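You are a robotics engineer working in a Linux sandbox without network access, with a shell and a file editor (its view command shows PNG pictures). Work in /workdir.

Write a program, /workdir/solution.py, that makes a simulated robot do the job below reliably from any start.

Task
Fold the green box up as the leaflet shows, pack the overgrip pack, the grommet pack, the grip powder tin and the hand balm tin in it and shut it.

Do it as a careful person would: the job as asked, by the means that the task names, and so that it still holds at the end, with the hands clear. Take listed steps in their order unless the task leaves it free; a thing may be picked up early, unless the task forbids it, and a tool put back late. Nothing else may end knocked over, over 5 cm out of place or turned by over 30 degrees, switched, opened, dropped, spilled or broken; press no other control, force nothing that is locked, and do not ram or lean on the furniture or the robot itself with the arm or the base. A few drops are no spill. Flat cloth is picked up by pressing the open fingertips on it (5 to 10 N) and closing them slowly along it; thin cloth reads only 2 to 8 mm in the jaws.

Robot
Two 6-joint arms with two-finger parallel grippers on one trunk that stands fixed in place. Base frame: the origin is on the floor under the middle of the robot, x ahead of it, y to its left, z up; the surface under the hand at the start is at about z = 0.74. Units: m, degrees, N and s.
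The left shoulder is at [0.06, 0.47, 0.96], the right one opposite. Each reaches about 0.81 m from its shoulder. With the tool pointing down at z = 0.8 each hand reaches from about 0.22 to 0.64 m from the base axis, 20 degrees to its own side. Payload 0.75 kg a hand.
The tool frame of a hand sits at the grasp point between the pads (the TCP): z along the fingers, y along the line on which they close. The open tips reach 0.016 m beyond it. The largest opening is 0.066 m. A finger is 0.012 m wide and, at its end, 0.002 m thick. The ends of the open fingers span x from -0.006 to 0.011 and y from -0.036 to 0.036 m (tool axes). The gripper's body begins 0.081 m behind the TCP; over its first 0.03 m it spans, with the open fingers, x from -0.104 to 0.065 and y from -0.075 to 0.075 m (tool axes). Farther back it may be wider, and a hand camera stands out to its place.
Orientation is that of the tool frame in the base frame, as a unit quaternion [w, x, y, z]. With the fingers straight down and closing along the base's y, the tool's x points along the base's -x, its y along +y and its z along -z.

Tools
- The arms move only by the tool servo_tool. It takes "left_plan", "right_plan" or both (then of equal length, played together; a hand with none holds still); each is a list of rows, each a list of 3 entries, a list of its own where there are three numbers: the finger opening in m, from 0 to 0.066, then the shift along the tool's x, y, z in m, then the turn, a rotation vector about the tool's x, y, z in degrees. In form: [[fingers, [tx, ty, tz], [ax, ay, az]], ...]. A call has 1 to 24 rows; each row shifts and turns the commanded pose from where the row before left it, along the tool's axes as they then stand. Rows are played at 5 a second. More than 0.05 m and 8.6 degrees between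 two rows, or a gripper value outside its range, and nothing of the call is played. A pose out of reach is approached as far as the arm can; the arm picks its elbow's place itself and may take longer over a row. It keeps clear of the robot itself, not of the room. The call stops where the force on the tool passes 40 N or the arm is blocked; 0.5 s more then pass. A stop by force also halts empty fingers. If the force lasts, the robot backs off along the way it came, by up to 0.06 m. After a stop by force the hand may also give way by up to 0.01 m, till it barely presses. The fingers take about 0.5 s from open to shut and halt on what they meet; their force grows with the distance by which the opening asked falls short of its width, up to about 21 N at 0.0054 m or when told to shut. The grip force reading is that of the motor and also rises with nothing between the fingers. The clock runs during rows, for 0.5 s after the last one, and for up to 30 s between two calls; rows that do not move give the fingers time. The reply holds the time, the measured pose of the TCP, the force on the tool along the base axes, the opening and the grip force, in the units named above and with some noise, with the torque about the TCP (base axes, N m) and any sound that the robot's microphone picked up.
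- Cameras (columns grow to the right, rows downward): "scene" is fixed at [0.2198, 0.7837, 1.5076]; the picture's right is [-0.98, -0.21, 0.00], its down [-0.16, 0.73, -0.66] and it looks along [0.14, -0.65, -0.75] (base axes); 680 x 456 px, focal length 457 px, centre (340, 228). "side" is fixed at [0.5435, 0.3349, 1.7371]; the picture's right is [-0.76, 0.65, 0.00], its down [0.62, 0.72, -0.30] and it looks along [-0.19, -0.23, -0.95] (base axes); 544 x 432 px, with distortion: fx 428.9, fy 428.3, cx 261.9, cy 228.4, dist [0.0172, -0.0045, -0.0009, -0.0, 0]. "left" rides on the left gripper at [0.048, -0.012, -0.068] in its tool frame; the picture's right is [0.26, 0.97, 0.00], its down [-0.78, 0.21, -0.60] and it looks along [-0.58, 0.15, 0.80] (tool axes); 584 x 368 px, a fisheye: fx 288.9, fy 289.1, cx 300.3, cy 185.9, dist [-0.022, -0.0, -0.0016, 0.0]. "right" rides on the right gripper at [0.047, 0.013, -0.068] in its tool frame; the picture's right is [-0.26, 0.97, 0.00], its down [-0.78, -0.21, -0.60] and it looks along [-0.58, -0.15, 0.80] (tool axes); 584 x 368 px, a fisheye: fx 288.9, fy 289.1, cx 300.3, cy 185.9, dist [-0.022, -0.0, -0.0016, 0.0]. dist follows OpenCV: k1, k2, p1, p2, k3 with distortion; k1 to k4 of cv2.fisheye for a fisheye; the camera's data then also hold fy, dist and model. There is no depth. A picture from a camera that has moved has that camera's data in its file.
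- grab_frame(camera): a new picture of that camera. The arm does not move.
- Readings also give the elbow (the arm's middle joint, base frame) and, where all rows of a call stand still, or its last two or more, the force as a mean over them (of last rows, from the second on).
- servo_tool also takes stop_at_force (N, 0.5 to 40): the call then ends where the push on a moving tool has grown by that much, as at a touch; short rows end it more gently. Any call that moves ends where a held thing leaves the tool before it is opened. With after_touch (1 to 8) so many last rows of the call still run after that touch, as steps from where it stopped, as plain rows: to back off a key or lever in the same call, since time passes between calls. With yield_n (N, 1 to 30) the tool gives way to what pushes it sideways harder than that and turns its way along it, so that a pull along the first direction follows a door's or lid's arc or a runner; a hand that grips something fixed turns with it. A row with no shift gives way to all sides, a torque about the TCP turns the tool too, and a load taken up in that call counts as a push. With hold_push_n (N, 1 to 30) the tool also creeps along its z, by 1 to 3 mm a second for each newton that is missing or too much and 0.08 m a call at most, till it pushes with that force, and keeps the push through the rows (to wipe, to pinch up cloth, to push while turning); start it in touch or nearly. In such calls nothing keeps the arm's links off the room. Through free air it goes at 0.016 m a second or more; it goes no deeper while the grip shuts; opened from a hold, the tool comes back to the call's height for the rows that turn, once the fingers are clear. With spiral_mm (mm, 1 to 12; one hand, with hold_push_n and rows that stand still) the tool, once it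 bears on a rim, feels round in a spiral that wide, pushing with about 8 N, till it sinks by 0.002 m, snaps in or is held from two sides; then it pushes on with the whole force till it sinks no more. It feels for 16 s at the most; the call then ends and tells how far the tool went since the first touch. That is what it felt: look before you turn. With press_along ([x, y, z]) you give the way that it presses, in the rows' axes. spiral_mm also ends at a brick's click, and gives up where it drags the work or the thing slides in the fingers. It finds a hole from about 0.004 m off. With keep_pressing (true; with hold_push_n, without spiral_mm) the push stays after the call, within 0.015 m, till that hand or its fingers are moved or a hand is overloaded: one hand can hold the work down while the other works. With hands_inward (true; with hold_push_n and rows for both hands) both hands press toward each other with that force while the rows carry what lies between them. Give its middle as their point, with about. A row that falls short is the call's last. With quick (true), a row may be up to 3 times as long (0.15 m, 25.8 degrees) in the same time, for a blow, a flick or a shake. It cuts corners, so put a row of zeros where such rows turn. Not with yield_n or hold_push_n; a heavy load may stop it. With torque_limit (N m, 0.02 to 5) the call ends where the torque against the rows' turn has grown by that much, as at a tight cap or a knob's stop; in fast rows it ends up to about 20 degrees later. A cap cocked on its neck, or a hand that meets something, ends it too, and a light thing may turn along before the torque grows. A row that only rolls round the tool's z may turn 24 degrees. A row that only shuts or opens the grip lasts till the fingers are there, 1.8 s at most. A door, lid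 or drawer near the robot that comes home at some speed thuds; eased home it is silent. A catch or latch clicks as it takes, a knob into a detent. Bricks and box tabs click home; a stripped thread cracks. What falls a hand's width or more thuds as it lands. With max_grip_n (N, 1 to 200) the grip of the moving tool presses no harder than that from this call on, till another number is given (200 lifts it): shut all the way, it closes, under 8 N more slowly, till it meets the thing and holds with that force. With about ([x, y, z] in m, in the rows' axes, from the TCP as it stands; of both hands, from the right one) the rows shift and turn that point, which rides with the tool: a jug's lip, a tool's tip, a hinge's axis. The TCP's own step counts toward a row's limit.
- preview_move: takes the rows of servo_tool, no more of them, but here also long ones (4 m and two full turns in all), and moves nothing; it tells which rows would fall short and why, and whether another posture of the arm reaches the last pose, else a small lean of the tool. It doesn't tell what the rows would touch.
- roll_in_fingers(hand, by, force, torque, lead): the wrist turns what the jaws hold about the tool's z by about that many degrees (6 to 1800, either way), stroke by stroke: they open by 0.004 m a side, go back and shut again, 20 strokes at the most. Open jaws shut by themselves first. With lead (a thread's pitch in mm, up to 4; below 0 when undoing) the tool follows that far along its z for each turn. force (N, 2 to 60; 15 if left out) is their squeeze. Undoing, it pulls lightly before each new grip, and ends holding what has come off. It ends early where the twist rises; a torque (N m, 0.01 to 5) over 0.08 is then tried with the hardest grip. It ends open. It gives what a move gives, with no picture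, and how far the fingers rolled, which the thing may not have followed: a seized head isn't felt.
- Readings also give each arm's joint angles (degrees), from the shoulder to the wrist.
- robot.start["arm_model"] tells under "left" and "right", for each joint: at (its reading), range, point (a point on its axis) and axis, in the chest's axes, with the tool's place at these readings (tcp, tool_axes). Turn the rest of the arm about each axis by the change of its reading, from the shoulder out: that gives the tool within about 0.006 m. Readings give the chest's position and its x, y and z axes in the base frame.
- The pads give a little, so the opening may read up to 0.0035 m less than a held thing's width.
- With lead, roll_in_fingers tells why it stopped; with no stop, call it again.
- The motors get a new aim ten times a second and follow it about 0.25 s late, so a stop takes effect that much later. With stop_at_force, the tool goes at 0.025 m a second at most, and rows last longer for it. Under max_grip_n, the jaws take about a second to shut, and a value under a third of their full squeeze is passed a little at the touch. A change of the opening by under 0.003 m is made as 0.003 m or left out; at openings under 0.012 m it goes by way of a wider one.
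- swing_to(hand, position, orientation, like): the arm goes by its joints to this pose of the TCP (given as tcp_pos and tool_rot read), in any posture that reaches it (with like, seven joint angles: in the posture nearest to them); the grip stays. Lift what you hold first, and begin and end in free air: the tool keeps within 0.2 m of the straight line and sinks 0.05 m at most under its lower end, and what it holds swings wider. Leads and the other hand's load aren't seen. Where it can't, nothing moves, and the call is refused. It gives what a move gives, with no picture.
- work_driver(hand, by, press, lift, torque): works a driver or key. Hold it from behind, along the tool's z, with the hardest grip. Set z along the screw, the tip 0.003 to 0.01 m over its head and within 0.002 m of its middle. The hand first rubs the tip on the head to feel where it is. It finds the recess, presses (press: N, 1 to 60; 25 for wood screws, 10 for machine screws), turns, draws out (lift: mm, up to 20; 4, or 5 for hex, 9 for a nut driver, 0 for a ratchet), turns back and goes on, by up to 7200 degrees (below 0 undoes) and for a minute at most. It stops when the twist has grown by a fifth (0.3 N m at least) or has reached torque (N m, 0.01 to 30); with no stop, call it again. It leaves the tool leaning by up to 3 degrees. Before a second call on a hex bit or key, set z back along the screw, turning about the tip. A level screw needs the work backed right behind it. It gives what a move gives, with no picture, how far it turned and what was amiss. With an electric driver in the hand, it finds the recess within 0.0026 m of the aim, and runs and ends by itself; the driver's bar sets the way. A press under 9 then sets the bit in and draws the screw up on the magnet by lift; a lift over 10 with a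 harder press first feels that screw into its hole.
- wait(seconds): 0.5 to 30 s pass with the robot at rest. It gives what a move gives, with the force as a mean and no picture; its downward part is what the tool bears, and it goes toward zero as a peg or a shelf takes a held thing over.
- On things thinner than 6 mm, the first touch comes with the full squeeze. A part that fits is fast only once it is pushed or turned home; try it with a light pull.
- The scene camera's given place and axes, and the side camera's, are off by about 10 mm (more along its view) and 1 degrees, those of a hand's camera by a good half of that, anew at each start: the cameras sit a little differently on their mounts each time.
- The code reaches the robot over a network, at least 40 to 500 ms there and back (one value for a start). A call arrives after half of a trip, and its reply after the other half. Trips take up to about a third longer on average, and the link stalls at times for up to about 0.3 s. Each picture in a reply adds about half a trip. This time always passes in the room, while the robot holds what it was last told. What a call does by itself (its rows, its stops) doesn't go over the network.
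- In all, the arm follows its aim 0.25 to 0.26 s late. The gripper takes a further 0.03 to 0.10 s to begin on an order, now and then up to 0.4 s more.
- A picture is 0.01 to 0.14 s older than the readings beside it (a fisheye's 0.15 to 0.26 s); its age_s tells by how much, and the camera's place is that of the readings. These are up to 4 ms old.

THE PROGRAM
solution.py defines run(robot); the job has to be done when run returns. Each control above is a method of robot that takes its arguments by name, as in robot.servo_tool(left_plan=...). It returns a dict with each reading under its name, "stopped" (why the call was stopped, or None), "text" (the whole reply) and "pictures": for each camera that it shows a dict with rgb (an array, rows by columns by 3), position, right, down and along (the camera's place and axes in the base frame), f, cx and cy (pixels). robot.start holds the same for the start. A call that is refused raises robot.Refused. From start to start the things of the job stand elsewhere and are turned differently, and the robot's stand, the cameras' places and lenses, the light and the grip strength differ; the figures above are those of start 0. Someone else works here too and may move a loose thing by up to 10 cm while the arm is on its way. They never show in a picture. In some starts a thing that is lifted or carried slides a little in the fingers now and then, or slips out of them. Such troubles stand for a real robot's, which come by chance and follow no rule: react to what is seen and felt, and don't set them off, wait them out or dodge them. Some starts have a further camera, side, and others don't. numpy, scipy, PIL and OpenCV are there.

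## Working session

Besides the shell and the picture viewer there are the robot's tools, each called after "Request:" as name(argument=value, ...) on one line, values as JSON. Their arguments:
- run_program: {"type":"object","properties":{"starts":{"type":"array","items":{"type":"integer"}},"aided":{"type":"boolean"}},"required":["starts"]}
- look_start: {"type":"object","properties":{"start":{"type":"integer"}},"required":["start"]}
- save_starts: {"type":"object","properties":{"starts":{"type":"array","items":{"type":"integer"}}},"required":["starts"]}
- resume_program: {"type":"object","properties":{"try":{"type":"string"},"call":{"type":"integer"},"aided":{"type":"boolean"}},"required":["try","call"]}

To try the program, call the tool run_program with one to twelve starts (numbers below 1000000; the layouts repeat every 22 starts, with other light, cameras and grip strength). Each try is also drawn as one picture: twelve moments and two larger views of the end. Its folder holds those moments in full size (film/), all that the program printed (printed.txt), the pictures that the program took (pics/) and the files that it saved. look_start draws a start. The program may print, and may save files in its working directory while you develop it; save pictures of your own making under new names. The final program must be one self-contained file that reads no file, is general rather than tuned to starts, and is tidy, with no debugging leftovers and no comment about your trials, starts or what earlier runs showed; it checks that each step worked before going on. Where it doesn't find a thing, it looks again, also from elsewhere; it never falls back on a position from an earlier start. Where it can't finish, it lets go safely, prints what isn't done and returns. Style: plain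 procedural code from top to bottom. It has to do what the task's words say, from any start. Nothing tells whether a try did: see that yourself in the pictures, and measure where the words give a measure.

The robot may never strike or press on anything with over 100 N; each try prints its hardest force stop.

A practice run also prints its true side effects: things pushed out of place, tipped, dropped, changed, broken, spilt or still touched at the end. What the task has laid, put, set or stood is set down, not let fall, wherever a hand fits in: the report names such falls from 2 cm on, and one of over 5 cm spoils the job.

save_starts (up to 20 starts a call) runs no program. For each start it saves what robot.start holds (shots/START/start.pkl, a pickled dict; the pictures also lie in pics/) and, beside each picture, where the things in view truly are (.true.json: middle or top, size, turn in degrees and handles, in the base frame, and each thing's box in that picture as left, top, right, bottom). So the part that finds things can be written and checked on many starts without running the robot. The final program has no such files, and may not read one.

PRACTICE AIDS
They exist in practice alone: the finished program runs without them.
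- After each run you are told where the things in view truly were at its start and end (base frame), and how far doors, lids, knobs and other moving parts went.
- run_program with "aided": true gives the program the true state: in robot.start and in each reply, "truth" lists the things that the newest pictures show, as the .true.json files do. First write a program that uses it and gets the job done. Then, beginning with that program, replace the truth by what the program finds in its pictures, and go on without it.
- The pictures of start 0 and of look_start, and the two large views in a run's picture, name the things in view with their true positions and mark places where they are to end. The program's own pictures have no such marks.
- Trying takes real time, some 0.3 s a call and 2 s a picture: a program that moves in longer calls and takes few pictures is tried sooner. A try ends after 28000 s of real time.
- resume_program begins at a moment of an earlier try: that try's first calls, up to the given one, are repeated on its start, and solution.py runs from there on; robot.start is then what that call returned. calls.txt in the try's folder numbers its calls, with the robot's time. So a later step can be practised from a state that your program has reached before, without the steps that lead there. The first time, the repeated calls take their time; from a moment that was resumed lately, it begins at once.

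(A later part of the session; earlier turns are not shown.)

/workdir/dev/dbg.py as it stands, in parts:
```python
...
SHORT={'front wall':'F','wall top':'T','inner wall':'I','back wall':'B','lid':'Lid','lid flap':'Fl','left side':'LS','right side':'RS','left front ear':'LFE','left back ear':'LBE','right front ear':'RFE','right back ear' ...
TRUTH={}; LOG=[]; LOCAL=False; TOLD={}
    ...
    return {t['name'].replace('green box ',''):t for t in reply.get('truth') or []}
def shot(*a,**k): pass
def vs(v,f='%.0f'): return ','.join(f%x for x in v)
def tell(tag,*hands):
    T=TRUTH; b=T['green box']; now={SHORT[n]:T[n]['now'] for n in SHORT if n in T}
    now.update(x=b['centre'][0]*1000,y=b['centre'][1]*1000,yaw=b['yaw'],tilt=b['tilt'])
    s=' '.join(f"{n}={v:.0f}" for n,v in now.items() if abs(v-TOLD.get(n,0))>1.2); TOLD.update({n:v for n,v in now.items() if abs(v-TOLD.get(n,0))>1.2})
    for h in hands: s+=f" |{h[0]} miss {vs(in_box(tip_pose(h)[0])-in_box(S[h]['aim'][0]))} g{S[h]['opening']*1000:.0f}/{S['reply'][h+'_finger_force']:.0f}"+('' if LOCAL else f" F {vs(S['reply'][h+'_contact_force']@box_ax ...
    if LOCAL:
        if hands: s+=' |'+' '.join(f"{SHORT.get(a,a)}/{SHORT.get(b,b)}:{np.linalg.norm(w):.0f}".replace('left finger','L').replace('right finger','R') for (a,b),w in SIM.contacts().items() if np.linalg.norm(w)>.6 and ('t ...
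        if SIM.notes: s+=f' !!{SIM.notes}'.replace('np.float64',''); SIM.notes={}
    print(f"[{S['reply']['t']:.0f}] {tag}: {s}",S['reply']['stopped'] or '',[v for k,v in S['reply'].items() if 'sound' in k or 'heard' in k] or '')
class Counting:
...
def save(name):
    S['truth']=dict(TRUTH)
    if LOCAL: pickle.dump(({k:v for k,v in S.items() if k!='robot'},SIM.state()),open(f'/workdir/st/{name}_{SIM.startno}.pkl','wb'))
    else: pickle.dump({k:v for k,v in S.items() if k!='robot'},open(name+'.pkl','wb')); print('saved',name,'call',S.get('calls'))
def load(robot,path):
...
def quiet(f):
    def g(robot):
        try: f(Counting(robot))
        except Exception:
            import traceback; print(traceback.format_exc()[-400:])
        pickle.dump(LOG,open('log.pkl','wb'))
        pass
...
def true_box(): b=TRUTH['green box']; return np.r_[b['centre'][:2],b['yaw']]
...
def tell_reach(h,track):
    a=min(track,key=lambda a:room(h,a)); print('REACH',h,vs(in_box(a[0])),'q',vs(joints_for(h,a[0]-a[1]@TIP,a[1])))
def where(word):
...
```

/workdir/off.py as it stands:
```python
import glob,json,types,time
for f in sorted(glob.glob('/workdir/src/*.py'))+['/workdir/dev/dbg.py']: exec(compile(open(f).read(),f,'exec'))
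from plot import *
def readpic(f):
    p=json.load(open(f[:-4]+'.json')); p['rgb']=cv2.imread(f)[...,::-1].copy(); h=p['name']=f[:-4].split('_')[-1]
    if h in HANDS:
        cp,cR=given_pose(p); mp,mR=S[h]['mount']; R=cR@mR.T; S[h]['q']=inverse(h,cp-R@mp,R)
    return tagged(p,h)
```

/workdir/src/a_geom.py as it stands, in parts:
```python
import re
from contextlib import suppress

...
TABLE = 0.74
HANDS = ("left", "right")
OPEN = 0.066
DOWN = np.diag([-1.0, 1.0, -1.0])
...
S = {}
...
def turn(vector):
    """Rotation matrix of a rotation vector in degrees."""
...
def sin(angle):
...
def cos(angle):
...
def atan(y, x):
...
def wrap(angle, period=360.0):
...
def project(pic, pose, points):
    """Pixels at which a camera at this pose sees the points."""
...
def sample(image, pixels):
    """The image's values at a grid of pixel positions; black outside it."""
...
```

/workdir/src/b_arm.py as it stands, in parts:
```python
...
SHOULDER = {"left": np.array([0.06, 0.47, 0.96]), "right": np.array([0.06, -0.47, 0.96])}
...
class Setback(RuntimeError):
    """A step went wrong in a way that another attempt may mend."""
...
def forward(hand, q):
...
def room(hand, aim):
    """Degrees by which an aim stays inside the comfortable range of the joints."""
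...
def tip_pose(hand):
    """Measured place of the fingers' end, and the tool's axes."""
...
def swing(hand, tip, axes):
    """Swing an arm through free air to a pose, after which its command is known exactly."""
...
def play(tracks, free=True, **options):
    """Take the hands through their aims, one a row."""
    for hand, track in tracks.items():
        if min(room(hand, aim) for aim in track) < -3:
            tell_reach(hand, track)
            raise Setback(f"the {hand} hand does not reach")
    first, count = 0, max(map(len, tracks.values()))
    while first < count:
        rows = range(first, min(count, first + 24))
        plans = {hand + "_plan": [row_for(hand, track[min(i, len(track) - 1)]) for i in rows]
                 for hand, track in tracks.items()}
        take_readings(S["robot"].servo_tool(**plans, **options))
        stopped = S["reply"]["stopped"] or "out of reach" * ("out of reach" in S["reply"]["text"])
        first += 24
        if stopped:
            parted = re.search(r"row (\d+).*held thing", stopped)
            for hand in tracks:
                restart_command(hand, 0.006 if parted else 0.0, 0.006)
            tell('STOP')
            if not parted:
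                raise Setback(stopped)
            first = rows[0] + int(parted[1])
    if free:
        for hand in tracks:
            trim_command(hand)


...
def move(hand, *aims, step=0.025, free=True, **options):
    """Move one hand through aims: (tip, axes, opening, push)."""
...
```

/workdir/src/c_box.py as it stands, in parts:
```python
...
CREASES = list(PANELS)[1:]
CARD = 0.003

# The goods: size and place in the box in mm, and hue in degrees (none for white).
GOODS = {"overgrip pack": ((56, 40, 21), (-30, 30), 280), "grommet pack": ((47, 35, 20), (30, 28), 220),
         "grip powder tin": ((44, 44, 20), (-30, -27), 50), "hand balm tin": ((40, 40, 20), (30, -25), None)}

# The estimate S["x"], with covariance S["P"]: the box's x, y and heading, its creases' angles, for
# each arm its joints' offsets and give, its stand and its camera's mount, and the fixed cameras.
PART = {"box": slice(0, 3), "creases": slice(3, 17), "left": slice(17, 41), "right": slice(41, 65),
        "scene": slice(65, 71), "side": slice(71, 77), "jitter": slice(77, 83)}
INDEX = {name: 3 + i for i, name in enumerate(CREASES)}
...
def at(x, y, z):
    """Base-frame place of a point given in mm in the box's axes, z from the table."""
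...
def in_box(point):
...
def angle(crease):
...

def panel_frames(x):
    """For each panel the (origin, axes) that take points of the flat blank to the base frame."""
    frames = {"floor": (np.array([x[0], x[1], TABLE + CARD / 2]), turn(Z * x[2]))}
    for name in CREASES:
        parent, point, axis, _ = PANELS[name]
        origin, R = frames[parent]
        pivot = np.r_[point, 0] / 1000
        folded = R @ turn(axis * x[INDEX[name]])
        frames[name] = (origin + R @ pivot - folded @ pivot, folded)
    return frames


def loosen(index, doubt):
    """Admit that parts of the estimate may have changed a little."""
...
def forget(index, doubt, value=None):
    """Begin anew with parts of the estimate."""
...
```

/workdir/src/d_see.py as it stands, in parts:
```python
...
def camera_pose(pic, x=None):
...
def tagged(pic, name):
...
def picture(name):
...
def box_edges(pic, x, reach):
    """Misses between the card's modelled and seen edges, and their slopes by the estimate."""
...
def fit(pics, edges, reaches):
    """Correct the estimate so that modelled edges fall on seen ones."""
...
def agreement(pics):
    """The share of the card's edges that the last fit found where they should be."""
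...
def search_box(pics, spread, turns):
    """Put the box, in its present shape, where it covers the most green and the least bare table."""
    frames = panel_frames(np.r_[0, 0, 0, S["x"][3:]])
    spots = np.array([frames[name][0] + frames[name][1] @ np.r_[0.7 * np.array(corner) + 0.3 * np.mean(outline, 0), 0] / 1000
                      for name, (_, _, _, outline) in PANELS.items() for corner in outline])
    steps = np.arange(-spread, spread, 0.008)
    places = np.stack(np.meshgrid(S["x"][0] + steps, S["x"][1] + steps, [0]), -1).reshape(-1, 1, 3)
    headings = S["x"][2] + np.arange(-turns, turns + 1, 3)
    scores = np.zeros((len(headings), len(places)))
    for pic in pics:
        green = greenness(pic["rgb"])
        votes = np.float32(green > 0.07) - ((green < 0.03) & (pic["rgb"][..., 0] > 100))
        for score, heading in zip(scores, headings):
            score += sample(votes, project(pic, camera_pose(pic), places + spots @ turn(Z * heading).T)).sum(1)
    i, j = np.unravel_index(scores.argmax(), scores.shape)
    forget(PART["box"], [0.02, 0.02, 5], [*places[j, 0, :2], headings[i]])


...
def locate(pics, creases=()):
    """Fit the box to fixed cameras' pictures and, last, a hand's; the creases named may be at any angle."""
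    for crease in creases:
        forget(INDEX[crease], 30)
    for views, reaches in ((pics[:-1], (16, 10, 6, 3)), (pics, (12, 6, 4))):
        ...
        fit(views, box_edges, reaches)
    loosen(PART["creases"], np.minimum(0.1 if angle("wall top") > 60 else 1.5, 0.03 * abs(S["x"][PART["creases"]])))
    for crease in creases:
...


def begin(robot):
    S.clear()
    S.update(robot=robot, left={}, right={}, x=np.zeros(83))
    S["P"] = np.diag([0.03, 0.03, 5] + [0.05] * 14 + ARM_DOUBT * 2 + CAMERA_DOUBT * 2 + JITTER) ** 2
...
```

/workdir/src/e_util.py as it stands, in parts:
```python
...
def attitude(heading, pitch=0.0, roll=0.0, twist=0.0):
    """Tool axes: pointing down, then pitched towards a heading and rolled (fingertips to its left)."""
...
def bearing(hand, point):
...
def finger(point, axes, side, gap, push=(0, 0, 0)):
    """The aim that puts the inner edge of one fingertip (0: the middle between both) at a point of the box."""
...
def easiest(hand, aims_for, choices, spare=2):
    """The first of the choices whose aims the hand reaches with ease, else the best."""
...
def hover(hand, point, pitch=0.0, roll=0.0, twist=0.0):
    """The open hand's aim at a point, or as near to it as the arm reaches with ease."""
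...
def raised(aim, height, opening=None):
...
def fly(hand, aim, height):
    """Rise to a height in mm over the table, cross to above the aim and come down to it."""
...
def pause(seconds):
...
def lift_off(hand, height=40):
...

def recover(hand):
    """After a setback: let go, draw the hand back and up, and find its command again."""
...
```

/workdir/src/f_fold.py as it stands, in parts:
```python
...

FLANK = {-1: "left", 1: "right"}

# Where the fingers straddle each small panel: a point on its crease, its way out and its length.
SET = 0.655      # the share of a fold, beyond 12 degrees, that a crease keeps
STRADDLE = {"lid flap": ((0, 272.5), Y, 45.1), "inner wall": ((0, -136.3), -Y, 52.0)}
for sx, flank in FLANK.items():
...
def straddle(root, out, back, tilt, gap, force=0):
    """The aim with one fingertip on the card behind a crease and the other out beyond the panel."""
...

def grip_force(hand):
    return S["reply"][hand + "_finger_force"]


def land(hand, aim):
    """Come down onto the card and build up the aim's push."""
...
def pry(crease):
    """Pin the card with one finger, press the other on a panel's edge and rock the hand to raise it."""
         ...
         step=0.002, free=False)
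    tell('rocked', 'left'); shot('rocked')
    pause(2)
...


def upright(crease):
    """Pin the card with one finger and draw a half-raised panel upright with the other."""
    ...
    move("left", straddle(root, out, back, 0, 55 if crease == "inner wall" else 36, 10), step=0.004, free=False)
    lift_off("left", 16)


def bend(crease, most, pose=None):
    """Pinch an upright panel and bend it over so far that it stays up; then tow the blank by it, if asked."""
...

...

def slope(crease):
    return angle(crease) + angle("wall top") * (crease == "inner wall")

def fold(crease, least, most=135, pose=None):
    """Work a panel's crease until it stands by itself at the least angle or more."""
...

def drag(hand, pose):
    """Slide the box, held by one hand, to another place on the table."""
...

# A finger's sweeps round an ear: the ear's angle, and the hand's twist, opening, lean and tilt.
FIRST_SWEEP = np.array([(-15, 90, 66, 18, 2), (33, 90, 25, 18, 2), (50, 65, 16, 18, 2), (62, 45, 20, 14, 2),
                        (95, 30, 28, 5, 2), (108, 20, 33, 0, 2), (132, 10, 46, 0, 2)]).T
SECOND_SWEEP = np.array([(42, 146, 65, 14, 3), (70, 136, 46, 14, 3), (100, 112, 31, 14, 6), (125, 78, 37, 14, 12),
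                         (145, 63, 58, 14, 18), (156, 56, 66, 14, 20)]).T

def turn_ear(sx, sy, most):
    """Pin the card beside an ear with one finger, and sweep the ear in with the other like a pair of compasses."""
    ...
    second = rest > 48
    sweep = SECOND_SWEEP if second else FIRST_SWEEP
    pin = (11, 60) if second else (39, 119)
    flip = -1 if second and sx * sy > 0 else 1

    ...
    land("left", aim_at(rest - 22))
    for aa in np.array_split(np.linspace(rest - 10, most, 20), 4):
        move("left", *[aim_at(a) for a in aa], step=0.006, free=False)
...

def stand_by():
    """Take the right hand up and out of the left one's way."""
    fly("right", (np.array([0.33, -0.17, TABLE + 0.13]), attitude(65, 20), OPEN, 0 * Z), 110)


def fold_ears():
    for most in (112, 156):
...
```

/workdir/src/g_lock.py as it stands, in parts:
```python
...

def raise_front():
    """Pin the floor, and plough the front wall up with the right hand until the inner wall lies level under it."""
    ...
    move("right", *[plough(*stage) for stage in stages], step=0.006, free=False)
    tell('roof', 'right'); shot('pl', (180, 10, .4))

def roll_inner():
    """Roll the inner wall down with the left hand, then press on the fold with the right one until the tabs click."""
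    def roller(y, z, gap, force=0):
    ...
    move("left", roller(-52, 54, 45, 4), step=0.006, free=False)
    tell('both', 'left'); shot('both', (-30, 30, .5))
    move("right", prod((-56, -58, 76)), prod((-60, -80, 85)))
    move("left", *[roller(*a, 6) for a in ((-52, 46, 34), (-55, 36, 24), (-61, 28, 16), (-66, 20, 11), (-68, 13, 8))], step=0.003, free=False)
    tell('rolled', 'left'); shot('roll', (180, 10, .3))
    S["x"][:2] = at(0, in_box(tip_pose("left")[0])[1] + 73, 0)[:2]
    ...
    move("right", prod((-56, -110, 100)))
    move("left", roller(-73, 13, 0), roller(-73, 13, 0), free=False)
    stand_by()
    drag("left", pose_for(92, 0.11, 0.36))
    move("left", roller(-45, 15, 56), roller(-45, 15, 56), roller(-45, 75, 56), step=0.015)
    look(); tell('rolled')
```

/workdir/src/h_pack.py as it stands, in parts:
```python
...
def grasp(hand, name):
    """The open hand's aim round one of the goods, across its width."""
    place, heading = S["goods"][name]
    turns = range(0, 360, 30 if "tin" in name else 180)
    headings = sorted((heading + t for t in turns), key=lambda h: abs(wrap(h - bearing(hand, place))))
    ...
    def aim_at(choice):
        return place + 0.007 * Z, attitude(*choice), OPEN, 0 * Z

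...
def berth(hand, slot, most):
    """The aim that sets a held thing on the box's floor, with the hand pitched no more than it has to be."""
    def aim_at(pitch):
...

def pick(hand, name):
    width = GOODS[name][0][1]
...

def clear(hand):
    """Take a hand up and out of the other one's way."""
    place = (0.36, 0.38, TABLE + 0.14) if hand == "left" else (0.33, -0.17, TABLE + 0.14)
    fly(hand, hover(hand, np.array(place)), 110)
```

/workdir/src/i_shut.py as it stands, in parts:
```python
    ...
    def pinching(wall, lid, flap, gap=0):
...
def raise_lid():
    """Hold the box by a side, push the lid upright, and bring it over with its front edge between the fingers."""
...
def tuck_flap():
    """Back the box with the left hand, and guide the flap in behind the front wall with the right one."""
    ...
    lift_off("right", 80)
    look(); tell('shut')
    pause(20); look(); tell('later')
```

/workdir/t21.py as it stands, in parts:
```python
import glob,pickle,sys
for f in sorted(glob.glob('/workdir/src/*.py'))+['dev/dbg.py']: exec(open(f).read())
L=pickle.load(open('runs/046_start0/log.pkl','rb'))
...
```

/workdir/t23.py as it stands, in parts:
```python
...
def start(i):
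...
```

```bash
cd /workdir && python - <<'E'
s=open('src/c_box.py').read()
a=s.index('# The goods: size'); b=s.index('# The estimate')
s=s[:a]+'''# The loose things' sizes and the goods' places in the box, in mm; the hue, its spread and the least saturation.
SIZE = {"overgrip pack": (56, 40, 21), "grommet pack": (47, 35, 20), "grip powder tin": (44, 44, 20),
        "hand balm tin": (40, 40, 20), "board": (150, 240, 8)}
SLOT = {"overgrip pack": (-30, 30), "grommet pack": (30, 28), "grip powder tin": (-30, -27), "hand balm tin": (30, -25)}
TINT = {"overgrip pack": (260, 26, 0.3), "grommet pack": (208, 17, 0.3), "grip powder tin": (54, 13, 0.55)}

'''+s[b:]
open('src/c_box.py','w').write(s)
s=open('src/d_see.py').read()
b=s.index('def begin')
s=s[:b]+'''def likeness(name, rgb):
    """How much each pixel looks like a thing's colour."""
    logs = np.log(rgb + 10)
    if name == "board":
        return 4 * (logs[..., 0] - logs[..., 1]).clip(0, None)
    if name not in TINT:
        return (2 * logs.min(-1) - logs.max(-1)).clip(4, None)
    hue, saturation, value = cv2.split(cv2.cvtColor(rgb, cv2.COLOR_RGB2HSV))
    middle, spread, least = TINT[name]
    return np.float32((abs(hue - middle) < spread) & (saturation > least) & (value > 30))


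def outline_of(name):
    """Points round a thing's foot, and the outward way at each."""
    length, width, _ = np.array(SIZE[name]) / 1000
    if "tin" in name:
        out = np.array([turn(Z * a)[:, 0] for a in range(0, 360, 18)])
        return out * length / 2, out
    out = np.repeat([X, Y, -X, -Y], 5, 0)
    return (out + np.cross(Z, out) * np.tile(np.linspace(-0.8, 0.8, 5), 4)[:, None]) * [length, width, 0] / 2, out


def spot(name, pics, place, spread):
    """Search round a place for a thing: its foot's middle, its heading, and how clearly it stands out."""
    rim, out = outline_of(name)
    views = [(pic, camera_pose(pic), likeness(name, pic["rgb"])) for pic in pics]
    heading, turns = 0, 90 * ("tin" not in name)
    for step in (0.008, 0.003, 0.001):
        shifts = np.arange(-spread, spread + 1e-6, step)
        places = place + np.stack(np.meshgrid(shifts, shifts, [0]), -1).reshape(-1, 1, 3)
        stride = atan(step * 2000, max(SIZE[name]))
        headings = heading + np.linspace(-turns, turns, int(2 * turns / stride) + 1)
        scores = np.zeros((len(views), len(headings), len(places)))
        for (pic, pose, image), rows in zip(views, scores):
            for row, h in zip(rows, headings):
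                foot, way = places + rim @ turn(Z * h).T, out @ turn(Z * h).T * (0.0008 + step / 2)
                top = foot + Z * SIZE[name][2] / 1000
                skyline = np.where(((pose[0] - foot) * way).sum(-1, keepdims=True) > 0, foot, top)
                inner, outer = (sample(image, project(pic, pose, p)) for p in (top - way, skyline + way))
                row += np.tanh(2 * (inner - outer)).mean(1)
        scores = scores.max(0)
        i, j = np.unravel_index(scores.argmax(), scores.shape)
        place, heading, spread, turns = places[j, 0], headings[i], 1.5 * step, min(turns, 2 * stride)
    weights = np.exp(40 * scores) / np.exp(40 * scores).sum()
    return weights.sum(0) @ places[:, 0], weights.sum(1) @ headings, scores.max()


'''+s[b:]
open('src/d_see.py','w').write(s)
E
cat > t24.py <<'E'
from t23 import *
for i in range(int(sys.argv[1]),24,2):
    pics,T=start(i); t=time.time()
    for p in pics:
        if p['name'] in HANDS: fit([p],finger_edges,(40,25,12,6,3,3))
    S['x'][:3]=.4,.15,0; search_box(pics,.24,75); b=T['green box']; tr=np.r_[b['centre'][:2],b['yaw']]; e0=(S['x'][:3]-tr)*[1e3,1e3,1]
    for p in pics: fit([p],box_edges,(25,15,8,4,3))
    s=f"{i} {vs(e0)} > {vs((S['x'][:3]-tr)*[1e3,1e3,1])} "+' '.join('%.2f'%agreement([p]) for p in pics)+f' {time.time()-t:.0f}s'; t=time.time()
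    for n in ['board']+list(SLOT):
        pl,h,sc=spot(n,pics,np.array([.42,-.15,.748]) if n=='board' else bp,.22)
        if n=='board': bp=pl
        tt=T['goods board' if n=='board' else n]; s+=f" | {vs((pl-tt['centre'])[:2]*1e3)}"+('' if 'tin' in n else f",{wrap(h-tt['yaw'],180):.0f}")+f' {sc:.2f}'
    print(s,f'{time.time()-t:.0f}s')
E
export OMP_NUM_THREADS=1; python t24.py 0 > v/a.txt & python t24.py 1; wait; cat v/a.txt
```

```text
1 9,-16,-4 > 0,-3,-0 0.94 0.82 0.93 0.71 4s | -4,-12,0 0.83 | 1,-5,-0 0.96 | -0,-6,1 0.94 | 1,-4 0.95 | 1,-5 0.99 3s
3 4,11,0 > 4,-1,-0 0.95 0.84 0.93 0.74 4s | 7,-8,-0 0.86 | 5,-6,-1 0.94 | 5,-5,-1 0.96 | 5,-4 0.91 | 3,-3 0.98 3s
5 -10,6,1 > 3,-2,0 0.94 0.00 0.95 0.86 4s | -1,-5,-0 0.65 | 4,-2,-1 0.93 | 4,-4,0 0.93 | 5,-4 0.94 | 5,-3 0.96 2s
7 2,0,-2 > 1,-3,1 0.92 0.88 0.93 0.95 4s | 6,-3,1 0.69 | 6,-4,1 0.95 | 7,-3,2 0.96 | 5,-7 0.92 | 8,-6 0.97 3s
9 -6,12,-1 > 6,-3,0 0.94 0.79 0.93 0.66 4s | 2,-5,-0 0.63 | 5,-5,-0 0.86 | 4,-5,-0 0.96 | -1,6 0.40 | 5,-4 0.97 3s
11 3,23,0 > -4,-1,0 0.96 0.84 0.93 0.78 4s | -4,6,0 0.69 | -1,-4,0 0.96 | -1,-2,2 0.96 | 1,-6 0.95 | -0,-5 0.98 3s
13 -39,3,10 > -0,-2,-0 0.93 0.87 0.91 0.38 4s | 4,6,-1 0.82 | 0,-5,0 0.96 | -0,-5,-1 0.95 | 1,-4 0.89 | -0,-4 0.95 3s
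15 -10,0,1 > -5,0,0 0.96 0.79 0.94 0.85 4s | -6,11,0 0.65 | -6,1,-0 0.95 | -6,0,0 0.96 | -5,-1 0.96 | -6,-1 0.98 2s
17 -9,-7,-1 > 2,-7,0 0.94 0.77 0.93 0.91 4s | 4,-4,0 0.72 | 3,-6,1 0.89 | 2,-9,1 0.96 | 2,-9 0.96 | 2,-10 0.98 2s
19 -20,2,32 > 2,-0,1 0.60 0.85 0.94 0.67 4s | -5,-10,-0 0.77 | 8,-5,1 0.96 | 8,-3,-1 0.93 | 7,-2 0.92 | -2,-3 0.97 3s
21 -45,-18,-15 > -4,-1,-1 0.94 0.84 0.89 0.88 4s | 1,3,1 0.71 | -7,-3,0 0.96 | -5,-3,0 0.96 | -4,-5 0.96 | -5,-3 0.97 3s
23 1,8,2 > -3,-3,0 0.96 0.85 0.94 0.92 4s | -1,-2,0 0.50 | -2,-4,0 0.93 | -1,-6,0 0.96 | -0,-4 0.95 | -1,-5 0.98 3s
0 2,-3,0 > -6,-2,-0 0.94 0.86 0.93 0.95 4s | -9,5,0 0.69 | -7,-3,0 0.94 | -7,-5,0 0.96 | -7,-8 0.94 | -7,-6 0.94 2s
2 -1,12,1 > 2,6,1 0.95 0.72 0.94 0.82 4s | -0,4,1 0.74 | 1,5,-0 0.96 | 4,4,0 0.96 | 2,4 0.95 | 1,5 0.99 3s
4 -6,12,0 > -6,-0,-0 0.95 0.82 0.92 0.82 4s | -9,6,-1 0.77 | -13,-3,-1 0.95 | -11,-1,-1 0.96 | -7,-3 0.92 | -9,-2 0.98 3s
6 -14,7,-1 > 5,0,-0 0.81 0.89 0.93 0.67 4s | 1,3,-0 0.68 | 4,-3,-0 0.96 | 5,-2,-0 0.96 | 8,-4 0.88 | 6,-2 0.97 2s
8 10,-2,0 > 10,4,-0 0.95 0.89 0.93 0.83 4s | 7,1,-0 0.68 | 8,4,-1 0.94 | 8,2,-0 0.96 | 7,-0 0.96 | 5,2 0.99 2s
10 -18,15,13 > 3,-0,0 0.93 0.75 0.92 0.85 4s | 1,-2,-0 0.60 | 2,-2,-0 0.96 | 2,-2,1 0.96 | 5,-4 0.94 | 4,-2 0.96 3s
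12 -7,3,-1 > 1,-1,-0 0.93 0.91 0.93 0.87 4s | -5,-3,0 0.64 | 1,-4,-1 0.90 | 1,-3,0 0.90 | 1,-2 0.92 | 1,-3 0.97 2s
14 19,26,-4 > 16,3,-0 0.95 0.78 0.93 0.75 4s | 17,-2,-1 0.85 | 14,2,-1 0.92 | 12,1,-1 0.96 | 12,4 0.95 | 12,3 0.99 2s
16 -13,14,2 > -1,5,0 0.94 0.86 0.94 0.79 4s | -3,2,0 0.81 | -0,2,1 0.93 | -4,8,-89 0.75 | 2,3 0.94 | 1,2 0.97 3s
18 0,4,1 > 3,5,-0 0.75 0.77 0.93 0.59 4s | -6,0,0 0.88 | 4,3,0 0.95 | 4,4,0 0.96 | 5,3 0.92 | 4,4 0.99 2s
20 2,-17,1 > 7,3,-0 0.95 0.87 0.94 0.87 3s | 1,1,-0 0.80 | 5,4,-1 0.96 | 5,3,-1 0.96 | 5,3 0.96 | 4,3 0.99 2s
22 -38,-3,-18 > -5,2,-0 0.93 0.89 0.92 0.91 4s | -3,6,0 0.74 | -6,-1,0 0.96 | -6,-1,-1 0.96 | -7,-2 0.95 | -8,-2 0.97 2s
```

```bash
cd /workdir && python - <<'E'
s=open('src/d_see.py').read()
s=s.replace("0.7 * np.array(corner) + 0.3 * np.mean(outline, 0)","0.85 * np.array(corner) + 0.15 * np.mean(outline, 0)").replace("votes = np.float32(green > 0.07) - ((green < 0.03) & (pic[\"rgb\"][..., 0] > 100))","votes = np.float32(0.4 * (green > 0.07) - ((green < 0.03) & (pic[\"rgb\"][..., 0] > 90)))")
open('src/d_see.py','w').write(s)

s=open('src/b_arm.py').read()
s=s.replace("""            first = rows[0] + int(parted[1])
""","""            first = rows[0] + int(parted[1])
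        if any(S[hand]["opening"] < S[hand].get("load", 0) - 0.008 for hand in tracks):
            raise Setback("the load has slipped out")
""")
open('src/b_arm.py','w').write(s)

s=open('src/e_util.py').read()
a=s.index('def recover')
s=s[:a]+'''def clear(hand):
    """Take a hand up and out of the other one's way."""
    place = np.array([0.36, 0.4 if hand == "left" else -0.3, TABLE + 0.2])
    fly(hand, hover(hand, place), 110)


def recover(hand):
    """After a setback: let go, draw the hand back and up, and find its command again."""
    S[hand]["load"] = 0
    tip, axes = tip_pose(hand)
    loose = (tip + 0.004 * Z, axes, min(OPEN, S[hand]["opening"] + 0.016), 0 * Z)
    for aims in ([loose] * 3, [(tip - 0.03 * axes[:, 2],)], [(tip - 0.05 * axes[:, 2] + 0.04 * Z,)]):
        with suppress(Setback):
            move(hand, *aims, step=0.008, free=False, max_grip_n=200)
    with suppress(S["robot"].Refused):
        swing(hand, *tip_pose(hand))


@contextmanager
def attempt(*hands):
    """Let a step fail without ending the job."""
    try:
        yield
    except Setback as e:
        tell(f'SETBACK {e}')
        for hand in hands:
            recover(hand)


# ---------------------------------------------------------------- looking

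def pictures(hand):
    return [picture(name) for name in (*S["fixed"], hand)]


def glance(hand, creases):
    """Find the box anew from where the hand is; tell whether the pictures bear the result out."""
    pics, before, results = pictures(hand), (S["x"], S["P"]), []
    for spread, turns in ((0, 0), (0.05, 21), (0.18, 60)):
        S["x"], S["P"] = map(np.copy, before)
        if spread:
            search_box(pics, spread, turns)
        locate(pics, creases)
        results.append((agreement(pics), S["x"], S["P"]))
        if agreement(pics) > 0.78:
            break
    share, S["x"], S["P"] = max(results + [(0.55, *before)], key=lambda result: result[0])
    tell_look(results, pics)
    return share > 0.55


def look(*creases, over=None, hand="left"):
    """Find the box and the named creases' angles, from over a place on it if one is given."""
    if over is None and glance(hand, creases):
        return
    x, y = over or (0, 0)
    for point in ((x, y, 110), (x / 2, y / 2, 190), (x / 2 - 60, y / 2, 250)):
        twist = S["x"][2] - bearing(hand, at(*point))
        fly(hand, hover(hand, at(*point), 0, 0, twist) if hand == "left" else hover(hand, at(*point), 20), 100)
        if glance(hand, creases):
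            return
        creases = [name for name in CREASES if name in creases or angle(name) > 10 and not locked(name)]
    raise RuntimeError("the box is not to be found")


def search_table(name):
    """Look for a loose thing all over the table, from one place after another."""
    for x, y, z in ((0.4, -0.18, 0.26), (0.36, 0.0, 0.26), (0.52, -0.25, 0.22), (0.28, -0.25, 0.26)):
        fly("right", hover("right", np.array([x, y, TABLE + z]), 5), 110)
        place, heading, clearness = spot(name, pictures("right"), np.array([0.45, -0.1, TABLE + 0.005]), 0.33)
        if clearness > (0.45 if name == "board" else 0.7):
            S[name] = place, heading
            return
    raise RuntimeError(f"the {name} is not to be found")


def find_blank():
    """Find the fingers in the hands' pictures, and the flat blank in all."""
    pics = [tagged(pic, name) for name, pic in S["robot"].start["pictures"].items()]
    for pic in pics:
        if pic["name"] in HANDS:
            fit([pic], finger_edges, (40, 25, 12, 6, 3, 3))
            swing(pic["name"], forward(pic["name"], S[pic["name"]]["q"])[0], DOWN)
    before = S["x"], S["P"]
    for x, y in ((0.38, 0.3), (0.3, 0.2), (0.45, 0.2)):
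        S["x"], S["P"] = map(np.copy, before)
        search_box(pics, 0.24, 75)
        for pic in sorted(pics, key=lambda pic: pic["name"] != "left"):
            fit([pic], box_edges, (25, 15, 8, 4, 3))
        if agreement(pics) > 0.75:
            return
        clear("right")
        fly("left", hover("left", np.array([x, y, TABLE + 0.28])), 0)
        pics = pictures("left")
    raise RuntimeError("the box is not to be found")


def calibrate(hand):
    """Learn an arm's true geometry by looking at the blank from several sides."""
    way = 1 if hand == "left" else -1
    for x, y, z, pitch, roll, twist in ((0, 110, 110, -5, 0, -70), (-30, 100, 80, 25, 10, -30), (-30, 80, 90, 0, 0, 70),
                                        (-20, 120, 80, 35, -10, 50), (0, 100, 70, 5, 0, 0)):
        fly(hand, hover(hand, at(x, way * y, z), pitch + 5 * (way < 0), way * roll, way * twist), 0)
        pics = [picture("scene"), picture(hand)]
        box_edges(dict(pics[0], slopes=0), S["x"], 4) if False else None
        fit(pics[1:], finger_edges, (4, 3))
        before = S["x"].copy(), S["P"].copy()
        fit(pics, box_edges, (25, 12, 6, 3, 3))
        tell_look([], pics)
        if agreement(pics) < 0.6:
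            S["x"], S["P"] = before
            glance(hand, ())


'''
s=s.replace("""        box_edges(dict(pics[0], slopes=0), S["x"], 4) if False else None\n""","")
open('src/e_util.py','w').write(s)

s=open('src/a_geom.py').read().replace("from contextlib import suppress","from contextlib import contextmanager, suppress")
open('src/a_geom.py','w').write(s)
s=open('src/d_see.py').read()
s=s.replace("x=np.zeros(83))","x=np.r_[0.4, 0.15, np.zeros(81)])")
s=s.replace("""    loosen(PART["creases"], np.minimum(0.1 if angle("wall top") > 60 else 1.5, 0.03 * abs(S["x"][PART["creases"]])))""","""    loosen(PART["creases"], [0 if locked(name) else min(1.5, 0.03 * abs(angle(name))) for name in CREASES])""")
open('src/d_see.py','w').write(s)
s=open('src/c_box.py').read()
s=s.replace("CARD = 0.003\n","""CARD = 0.003
FLANK = {-1: "left", 1: "right"}
LOCKED = {"front wall": 90, "wall top": 79, "inner wall": 100, "left side": 89, "right side": 89,
          "left front ear": 90, "right front ear": 90}
SHUT = {"back wall": 88, "lid": 94, "lid flap": 85, "left lid wing": 92, "right lid wing": 92,
        "left back ear": 90, "right back ear": 90}
""").replace('''def panel_frames''','''def locked(crease):
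    return crease in LOCKED and angle("wall top") > 60


def panel_frames''')
open('src/c_box.py','w').write(s)

s=open('src/f_fold.py').read()
s=s.replace('FLANK = {-1: "left", 1: "right"}\n\n','')
a=s.index('def bend'); b=s.index('def slope')
s=s[:a]+'''def pinching(crease, slant, force=0, tilt=48):
    """The shut hand's aim on a panel that stands at a slant."""
    root, out, length = STRADDLE[crease]
    point = np.r_[root, 1.5] + (length - 15) * (cos(slant) * out + sin(slant) * Z)
    return finger(point, straddle(root, out, 0, min(tilt, slant - 84), 0)[1], 0, 0, -force * Z)


def pinch(crease):
    """Take a raised panel by its faces."""
    root, out, length = STRADDLE[crease]
    around = raised(straddle(root, out, 15, 0, 48), length - 20)
    if np.linalg.norm(S["left"]["aim"][0] - around[0]) > 0.03:
        fly("left", around, 75)
    move("left", around, *[pinching(crease, 84)] * 3, free=False)
    tell('pinched', 'left')


def release(crease):
    root, out, length = STRADDLE[crease]
    around = raised(straddle(root, out, 15, 0, 30), length - 16)
    move("left", around, around, raised(around, 35), step=0.015)


def bend(crease, most):
    """Pinch an upright panel and bend it over so far that it stays up."""
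    tilt = easiest("left", lambda tilt: [pinching(crease, most, 15, tilt)], (48, 43, 38, 33, 28))
    pinch(crease)
    move("left", *[pinching(crease, a, 4, tilt) for a in np.linspace(90, 86 + tilt, 6)], step=0.005, free=False)
    move("left", *[pinching(crease, a, 11, tilt) for a in np.linspace(90 + tilt, most, 6)],
         step=0.004, free=False, max_grip_n=8)
    pause(5)
    tell('bent', 'left')
    move("left", *[pinching(crease, a, 0, tilt) for a in np.linspace(most, 90, 7)],
         step=0.006, free=False, max_grip_n=200)
    release(crease)
    S["x"][INDEX[crease]] = SET * (most - 12)


'''+s[b:]
a=s.index('def fold('); b=s.index('def drag')
s=s[:a]+'''def fold(crease, least, most=None):
    """Work a panel's crease until it stands by itself at the least angle or more."""
    root, out, _ = STRADDLE[crease]
    for _ in range(14):
        if slope(crease) >= least:
            return
        with attempt("left"):
            if slope(crease) < 29:
                pry(crease)
            elif slope(crease) < 52 or not most:
                upright(crease)
            else:
                bend(crease, most)
        look(crease, over=tuple(root - 20 * out[:2]) if slope(crease) > 60 else None)
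    raise RuntimeError(f"the {crease} does not come up")


'''+s[b:]
a=s.index("# A finger's sweeps")
s=s[:a]+'''def clear_of_board(x, least, front):
    """The box's pose, no farther left than needed, that leaves so many mm free before the floor's middle."""
    place, heading = S["board"]
    corners = place + np.array([(a, b, 0) for a in np.linspace(-0.5, 0.5, 9) for b in np.linspace(-0.5, 0.5, 13)]
                               ) * SIZE["board"] @ turn(Z * heading).T / 1000
    for y in np.arange(least, 0.36, 0.005):
        near = (corners - [x, y, 0]) @ turn(Z * HEADING) * 1000
        if not ((abs(near[:, 0]) < 100) & (near[:, 1] > -front)).any():
            break
    return np.array([x, y, HEADING])


def tow(crease, x, least=0.2, front=215):
    """Draw the box by a raised side to where both hands work well on it."""
    pose = clear_of_board(x, least, front)
    for _ in range(3):
        if (abs(S["x"][:3] - pose) < (0.014, 0.016, 6)).all():
            return
        with attempt("left"):
            pinch(crease)
            drag("left", pose)
            release(crease)
        look(crease, over=(STRADDLE[crease][0][0] * 0.7, 0))


'''+s[a:]
s=s.replace("SET = 0.655      # the share of a fold, beyond 12 degrees, that a crease keeps\n","").replace("# Where the fingers straddle","SET = 0.63       # the share of a fold, beyond 12 degrees, that a crease keeps\nHEADING = -8     # the box's heading that suits both arms\n\n# Where the fingers straddle")
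a=s.index("    for aa in np.array_split")
s=s[:a]+'''    move("left", *[aim_at(a) for a in np.linspace(rest - 10, most, 20)], step=0.006, free=False)
    pause(4)
    tell('swept', 'left')
    S["x"][INDEX[ear_name(sx, sy)]] = SET * (most - 20)
    move("left", *[aim_at(a, 10) for a in np.linspace(most, SET * (most - 20), 10)], step=0.006, free=False)
    lift_off("left", 70)


def square_side(sx, least):
    """Draw a side back upright if the ears have pushed it out."""
    side = FLANK[sx] + " side"
    root, out, _ = STRADDLE[side]
    for _ in range(2):
        if angle(side) >= least:
            return
        with attempt("left"):
            land("left", straddle(root, out, 25, 0, 62, 14))
            move("left", *[straddle(root, out, 25, 0, gap, 14) for gap in (17, 17, 17, 36)], step=0.003, free=False)
            lift_off("left", 70)
        look(side, ear_name(sx, -1), ear_name(sx, 1), over=(56 * sx, 0))


def ear_name(sx, sy):
    return FLANK[sx] + (" back ear" if sy > 0 else " front ear")


def fold_ear(sx, sy, least):
    """Sweep an ear until it stays turned in by the least angle or more."""
    side, ear = FLANK[sx] + " side", ear_name(sx, sy)
    for _ in range(4):
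        if angle(ear) >= least:
            return
        if not locked(side):
            square_side(sx, 74)
            tow("left side", 0.37)
        with attempt("left"):
            turn_ear(sx, sy)
        look(*[side] * (not locked(side)), ear, over=(56 * sx, 40 * sy))
    if angle(ear) < least - 8:
        raise RuntimeError(f"the {ear} does not turn in")


def fold_sides():
    fold("right side", 76, 150)
    tow("right side", 0.39)
    fold("left side", 76, 150)


def fold_ears():
    for least in (49, 78):
        for sx, sy in ((-1, 1), (1, -1), (-1, -1), (1, 1)):
            fold_ear(sx, sy, least)


def fold_lid_flaps():
    for sx in (1, -1):
        fold(FLANK[sx] + " lid wing", 86, 164)
    fold("lid flap", 50)
    for sx in (1, -1):
        look(ear_name(sx, 1), FLANK[sx] + " lid wing", over=(56 * sx, 130))
        fold_ear(sx, 1, 82)
    tow("left side", 0.36, 0.11, 92)


'''
s=s.replace("def turn_ear(sx, sy, most):","def turn_ear(sx, sy):").replace("""    sweep = SECOND_SWEEP if second else FIRST_SWEEP
    pin = (11, 60) if second else (39, 119)
""","""    sweep, pin, most = (SECOND_SWEEP, (11, 60), 156) if second else (FIRST_SWEEP, (39, 119), 112)
""")
s=s.replace('''def grip_force(hand):
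    return S["reply"][hand + "_finger_force"]


''','').replace("; shot('rocked')","")
s=s.replace("""    lift_off("left", 16)
""","""    lift_off("left", 60)
    S["x"][INDEX[crease]] = 35 if crease == "inner wall" else 61
""")
open('src/f_fold.py','w').write(s)

s=open('src/g_lock.py').read()
s=s.replace("def raise_front","""def stand_by():
    \"\"\"Hold the right hand ready before the box, out of the left one's way.\"\"\"
    fly("right", (np.array([0.33, -0.17, TABLE + 0.13]), attitude(65, 20), OPEN, 0 * Z), 110)


def raise_front""")
a=s.index('    move("left", roller(-73, 13, 0), roller')
s=s[:a]+'''    move("left", roller(-73, 13, 0), roller(-73, 13, 0), free=False)
    stand_by()
    drag("left", clear_of_board(0.36, 0.11, 92))
    move("left", roller(-45, 15, 56), roller(-45, 15, 56), roller(-45, 75, 56), step=0.015)


def lock_front():
    fold("inner wall", 33)
    for sx in FLANK:
        square_side(sx, 82)
    tow("left side", 0.37)
    save('inner')
    S["clicks"] = 0
    raise_front()
    roll_inner()
    if S["clicks"] < 2:
        raise RuntimeError("the front wall does not lock")
    for crease, value in LOCKED.items():
        forget(INDEX[crease], 0.3, value)
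    look(over=(0, 0))


'''
s=s.replace("; shot('pl', (180, 10, .4))","").replace("; shot('both', (-30, 30, .5))","").replace("; shot('roll', (180, 10, .3))","")
open('src/g_lock.py','w').write(s)

s=open('src/h_pack.py').read()
s=s.replace('S["goods"][name]\n    turns','S[name]\n    turns')
a=s.index('def pick')
s=s[:a]+'''def inside(place):
    return (abs(in_box(place)[:2]) < (80, 70)).all()


def footing(place):
    """A place, at the height of what lies under it."""
    middle, heading = S["board"]
    on_board = (abs((place - middle) @ turn(Z * heading)) * 2000 < SIZE["board"])[:2].all()
    return np.r_[place[:2], TABLE + (CARD if inside(place) else on_board * SIZE["board"][2] / 1000)]


def sight(hand, name):
    """Look at one of the goods from above; tell whether it lies about where it was thought to."""
    (place, heading), (tip, axes, opening, push) = S[name], grasp(hand, name)
    fly(hand, (tip - 0.045 * axes[:, 2] + 0.04 * Z, axes, opening, push), 90)
    seen, turned, clearness = spot(name, [picture(hand)], footing(place), 0.04)
    tell_spot(name, seen, turned, clearness)
    if clearness < 0.7:
        clear("left")
        search_table(name)
        return False
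    S[name] = footing(seen), turned
    return np.linalg.norm(seen - place) < 0.015 and abs(wrap(turned - heading, 180)) < 20


def pick(hand, name):
    width = SIZE[name][1]
    around = raised(grasp(hand, name), 0, min(66, width + 22))
    fly(hand, around, 60)
    shut = raised(around, 0, 0)
    move(hand, *[shut] * 7, free=False, max_grip_n=8)
    tell('gripped', hand)
    if abs(S[hand]["opening"] * 1000 - width) > 6:
        raise Setback(f"the {name} is not in the hand")
    S[hand]["load"] = width / 1000
    move(hand, raised(shut, 5), raised(shut, 35), step=0.012, free=False)


def set_down(hand, name, aim):
    fly(hand, raised(aim, 14), 80 if hand == "right" else 0)
    move(hand, aim, step=0.003, free=False)
    S[hand]["load"], S[name] = 0, (footing(aim[0]), S["x"][2] + 90)
    loose = raised(aim, 0, S[hand]["opening"] * 1000 + 9)
    away = aim[0] - 0.03 * aim[1][:, 2]
    move(hand, loose, loose, (away,), (away + 0.05 * Z,), step=0.01, max_grip_n=200)


def stow(name):
    """Put one of the goods in its place; the left hand takes over where the right one falls short."""
    slot = SLOT[name]
    for round_ in range(14):
        aim = berth("right", slot, 22 if slot[1] > 0 else 32)
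        direct = room("right", aim) > -1
        hand = "left" if inside(S[name][0]) and not direct else "right"
        clear("left" if hand == "right" else "right")
        with attempt(hand):
            if not sight(hand, name):
                continue
            if np.linalg.norm(in_box(S[name][0])[:2] - slot) < 9 + round_:
                return
            pick(hand, name)
            if hand == "left":
                aim = berth("left", slot, 10)
            elif not direct:
                aim = berth("right", (slot[0], -18), 34)
            set_down(hand, name, aim)
    raise RuntimeError(f"the {name} does not go in")


def pack():
    for name in SLOT:
        if name not in S:
            clear("left")
            search_table(name)
        stow(name)


'''
s=s.replace("return place + 0.007 * Z, attitude","return footing(place) + 0.007 * Z, attitude")
open('src/h_pack.py','w').write(s)

s=open('src/i_shut.py').read()
import re
s=re.sub(r"; shot\(.*\)\n","\n",s); s=re.sub(r"\n +shot\(.*\)\n","\n",s)
a=s.index("    look(); tell('shut')")
s=s[:a]+'''

def shut_lid():
    look(over=(0, 40))
    raise_lid()
    tuck_flap()
    pause(5)
    for crease, value in SHUT.items():
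        forget(INDEX[crease], 1, value)
    look(over=(0, 0))
    tell('shut')


'''
open('src/i_shut.py','w').write(s)
open('src/j_main.py','w').write('''# ---------------------------------------------------------------- the job

def survey():
    find_blank()
    for hand, other in (HANDS, HANDS[::-1]):
        move(other, ([0.3, SHOULDER[other][1] * 0.9, 1.0], attitude(0)), step=0.04)
        calibrate(hand)
    search_table("board")
    clear("right")


STEPS = ((survey, "finding the things"), (fold_sides, "raising the sides"), (fold_ears, "turning the ears in"),
         (lock_front, "locking the front wall"), (fold_lid_flaps, "folding the lid's flaps"),
         (pack, "packing the goods"), (shut_lid, "shutting the lid"))


def run(robot):
    begin(robot)
    for number, (step, _) in enumerate(STEPS):
        try:
            step()
        except (RuntimeError, robot.Refused) as trouble:
            for hand in HANDS:
                recover(hand)
            print(f"Stopped: {trouble}. Not done: {', '.join(words for _, words in STEPS[number:])}.")
            return
''')
open('dev/main.py','w').write('''
def tell_look(results,pics):
    s=' '.join('%.2f'%r[0] for r in results)+' '+' '.join('%d/%d'%p['agreement'] for p in pics)
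    if 'green box' in TRUTH:
        s+=' err '+vs((S['x'][:3]-true_box())*[1e3,1e3,1])+' '+' '.join(f"{SHORT[n]}~{angle(n):.0f}({TRUTH[n]['now']:.0f})" for n in CREASES if n in TRUTH and abs(angle(n)-TRUTH[n]['now'])>4.5)
    else: s+=' at '+vs(S['x'][:3]*[1e3,1e3,1])+' '+vs(S['x'][3:17])
    tell('look '+s)
def tell_spot(n,p,h,c):
    s=f'spot {n} {c:.2f} in {vs(in_box(p))}'
    if n in TRUTH: s+=f" err {vs((p-TRUTH[n]['centre'])*1e3+[0,0,10])} {wrap(h-TRUTH[n]['yaw'],180):.0f}"
    tell(s)
def run(robot):
    names=[f.__name__ for f,_ in STEPS]; k=0
    if FROM: load(robot,f'/workdir/runs/{FROM[0]}/{FROM[1]}.pkl'); k=names.index(FROM[2])
    else: begin(robot)
    for f,_ in STEPS[k:]:
        f(); save(f.__name__)
        if f.__name__==UNTIL: break
    print('DONE')
''')
s=open('dev/dbg.py').read()
s=s.replace("    T=TRUTH; b=T['green box']; now=","    T=TRUTH; b=T.get('green box',dict(centre=(0,0),yaw=0,tilt=0)); now=")
s=s.replace("""    print(f"[{S['reply']['t']:.0f}] {tag}: {s}",""","""    say(f"[{S.get('calls')}] {tag}: {s}",""")
s=s.replace("def shot(","OUT=[]\ndef say(*a):\n    if LOCAL: print(*a)\n    else: OUT.append(' '.join(map(str,a)))\ndef shot(")
s=s.replace("print('saved',name,'call',S.get('calls'))","say('saved',name,'call',S.get('calls')); print(name,S.get('calls'),end='; ')").replace("print('REACH'","say('REACH'")
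s=s.replace("import traceback; print(traceback.format_exc()[-400:])","import traceback; say(traceback.format_exc()); print(traceback.format_exc()[-200:])\n        if not LOCAL: open('out.txt','w').write('\\n'.join(OUT))")
open('dev/dbg.py','w').write(s)
open('mk','w').write('''#!/bin/bash
# mk [run state step] ; UNTIL=step
cat src/*.py dev/dbg.py dev/main.py $EXTRA > solution.py
if [ -n "$1" ]; then echo "FROM=('$1','$2','$3')"; else echo "FROM=None"; fi >> solution.py
echo "UNTIL='$UNTIL'; run=quiet(run)" >> solution.py
python -m py_compile solution.py
''')
E
./mk; python -m pyflakes solution.py 2>&1 | head; cat > t24.py <<'E'
from t23 import *
import t23
t23.swing=lambda *a:0
for i in range(int(sys.argv[1]),24,2):
    pics,T=start(i); b=T['green box']; tr=np.r_[b['centre'][:2],b['yaw']]
    f0=search_box
    def sb(*a): f0(*a); print(i,vs((S['x'][:3]-tr)*[1e3,1e3,1]),end=' > ')
    t23.search_box=sb
    try: find_blank()
    except Exception as e: print('FAIL',e,end='')
    print(vs((S['x'][:3]-tr)*[1e3,1e3,1]),end=' | ')
E
export OMP_NUM_THREADS=1; python t24.py 0 > v/a.txt & python t24.py 1; wait; cat v/a.txt
```

```text
python3.13: No module named pyflakes
1 -55,8,47 > FAIL 'types.SimpleNamespace' object has no attribute 'servo_tool'-63,-9,40 | 3 -68,27,30 > FAIL 'types.SimpleNamespace' object has no attribute 'servo_tool'-41,34,23 | 5 -18,30,1 > 2,0,1 | 7 -62,32,43 > FAIL 'types.SimpleNamespace' object has no attribute 'servo_tool'-45,12,43 | 9 -14,28,20 > FAIL 'types.SimpleNamespace' object has no attribute 'servo_tool'-23,14,2 | 11 3,23,0 > -4,-1,0 | 13 -31,3,7 > FAIL 'types.SimpleNamespace' object has no attribute 'servo_tool'-32,17,0 | 15 -82,80,10 > FAIL 'types.SimpleNamespace' object has no attribute 'servo_tool'-72,126,3 | 17 -57,49,20 > FAIL 'types.SimpleNamespace'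 object has no attribute 'servo_tool'-63,45,7 | 19 -44,42,17 > FAIL 'types.SimpleNamespace' object has no attribute 'servo_tool'-43,14,2 | 21 -53,-18,-18 > -5,-1,-1 | 23 -23,-16,-13 > -5,-4,-0 | 0 -22,-3,-15 > -8,-2,-0 | 2 -65,4,-26 > FAIL 'types.SimpleNamespace' object has no attribute 'servo_tool'-15,15,0 | 4 -6,12,0 > -6,-0,-0 | 6 -46,31,11 > 3,2,-0 | 8 26,-26,9 > 11,3,-0 | 10 -18,15,13 > -14,7,1 | 12 -31,27,14 > -25,12,1 | 14 -29,34,17 > FAIL 'types.SimpleNamespace' object has no attribute 'servo_tool'-21,11,2 | 16 -5,22,-4 > -0,5,-0 | 18 -136,76,88 > FAIL 'types.SimpleNamespace' object has no attribute 'servo_tool'-119,89,83 | 20 -6,23,1 > 7,5,-0 | 22 -158,-75,-39 > FAIL 'types.SimpleNamespace' object has no attribute 'servo_tool'-150,-95,-30 | 
```

```bash
cd /workdir && grep -n "def find_blank" -A24 bak/d_see_old.py
```

```text
162:def find_blank(pics):
163-    """Rough place and heading of the flat blank, from pictures laid onto the table."""
164-    cell = 0.005
165-    gx, gy = np.meshgrid(np.arange(-0.2, 1.1, cell), np.arange(-0.9, 1.0, cell))
166-    votes = np.zeros(gx.shape, np.float32)
167-    for pic in pics:
168-        rgb = sample(pic["rgb"], project(pic, camera_pose(pic), np.stack([gx, gy, 0 * gx + TABLE], -1)))
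169-        votes += (greenness(rgb) > 0.07) * 1.0 - ((greenness(rgb) < 0.02) & (rgb[..., 0] > 110))
170-    best = (0, None)
171-    for heading in range(-180, 180, 3):
172-        stencil = np.zeros((141, 141), np.float32)
173-        for _, _, _, outline in PANELS.values():
174-            corners = np.array(outline) / 1000 / cell @ turn(Z * heading)[:2, :2].T + 70
175-            cv2.fillPoly(stencil, [np.int32(corners.round())], 1.0)
176-        _, score, _, (i, j) = cv2.minMaxLoc(cv2.matchTemplate(votes, stencil, cv2.TM_CCORR) / stencil.sum())
177-        if score > best[0]:
178-            best = (score, (gx[j + 70, i + 70], gy[j + 70, i + 70], heading))
179-    return best
180-
181-
182-def begin(robot):
183-    S.clear()
184-    S.update(robot=robot, left={}, right={}, x=np.zeros(83))
185-    S["P"] = np.diag([0.03, 0.03, 5] + [0.05] * 14 + ARM_DOUBT * 2 + CAMERA_DOUBT * 2 + JITTER) ** 2
186-    S["fixed"] = [name for name in ("scene", "side") if name in robot.start["pictures"]]
```

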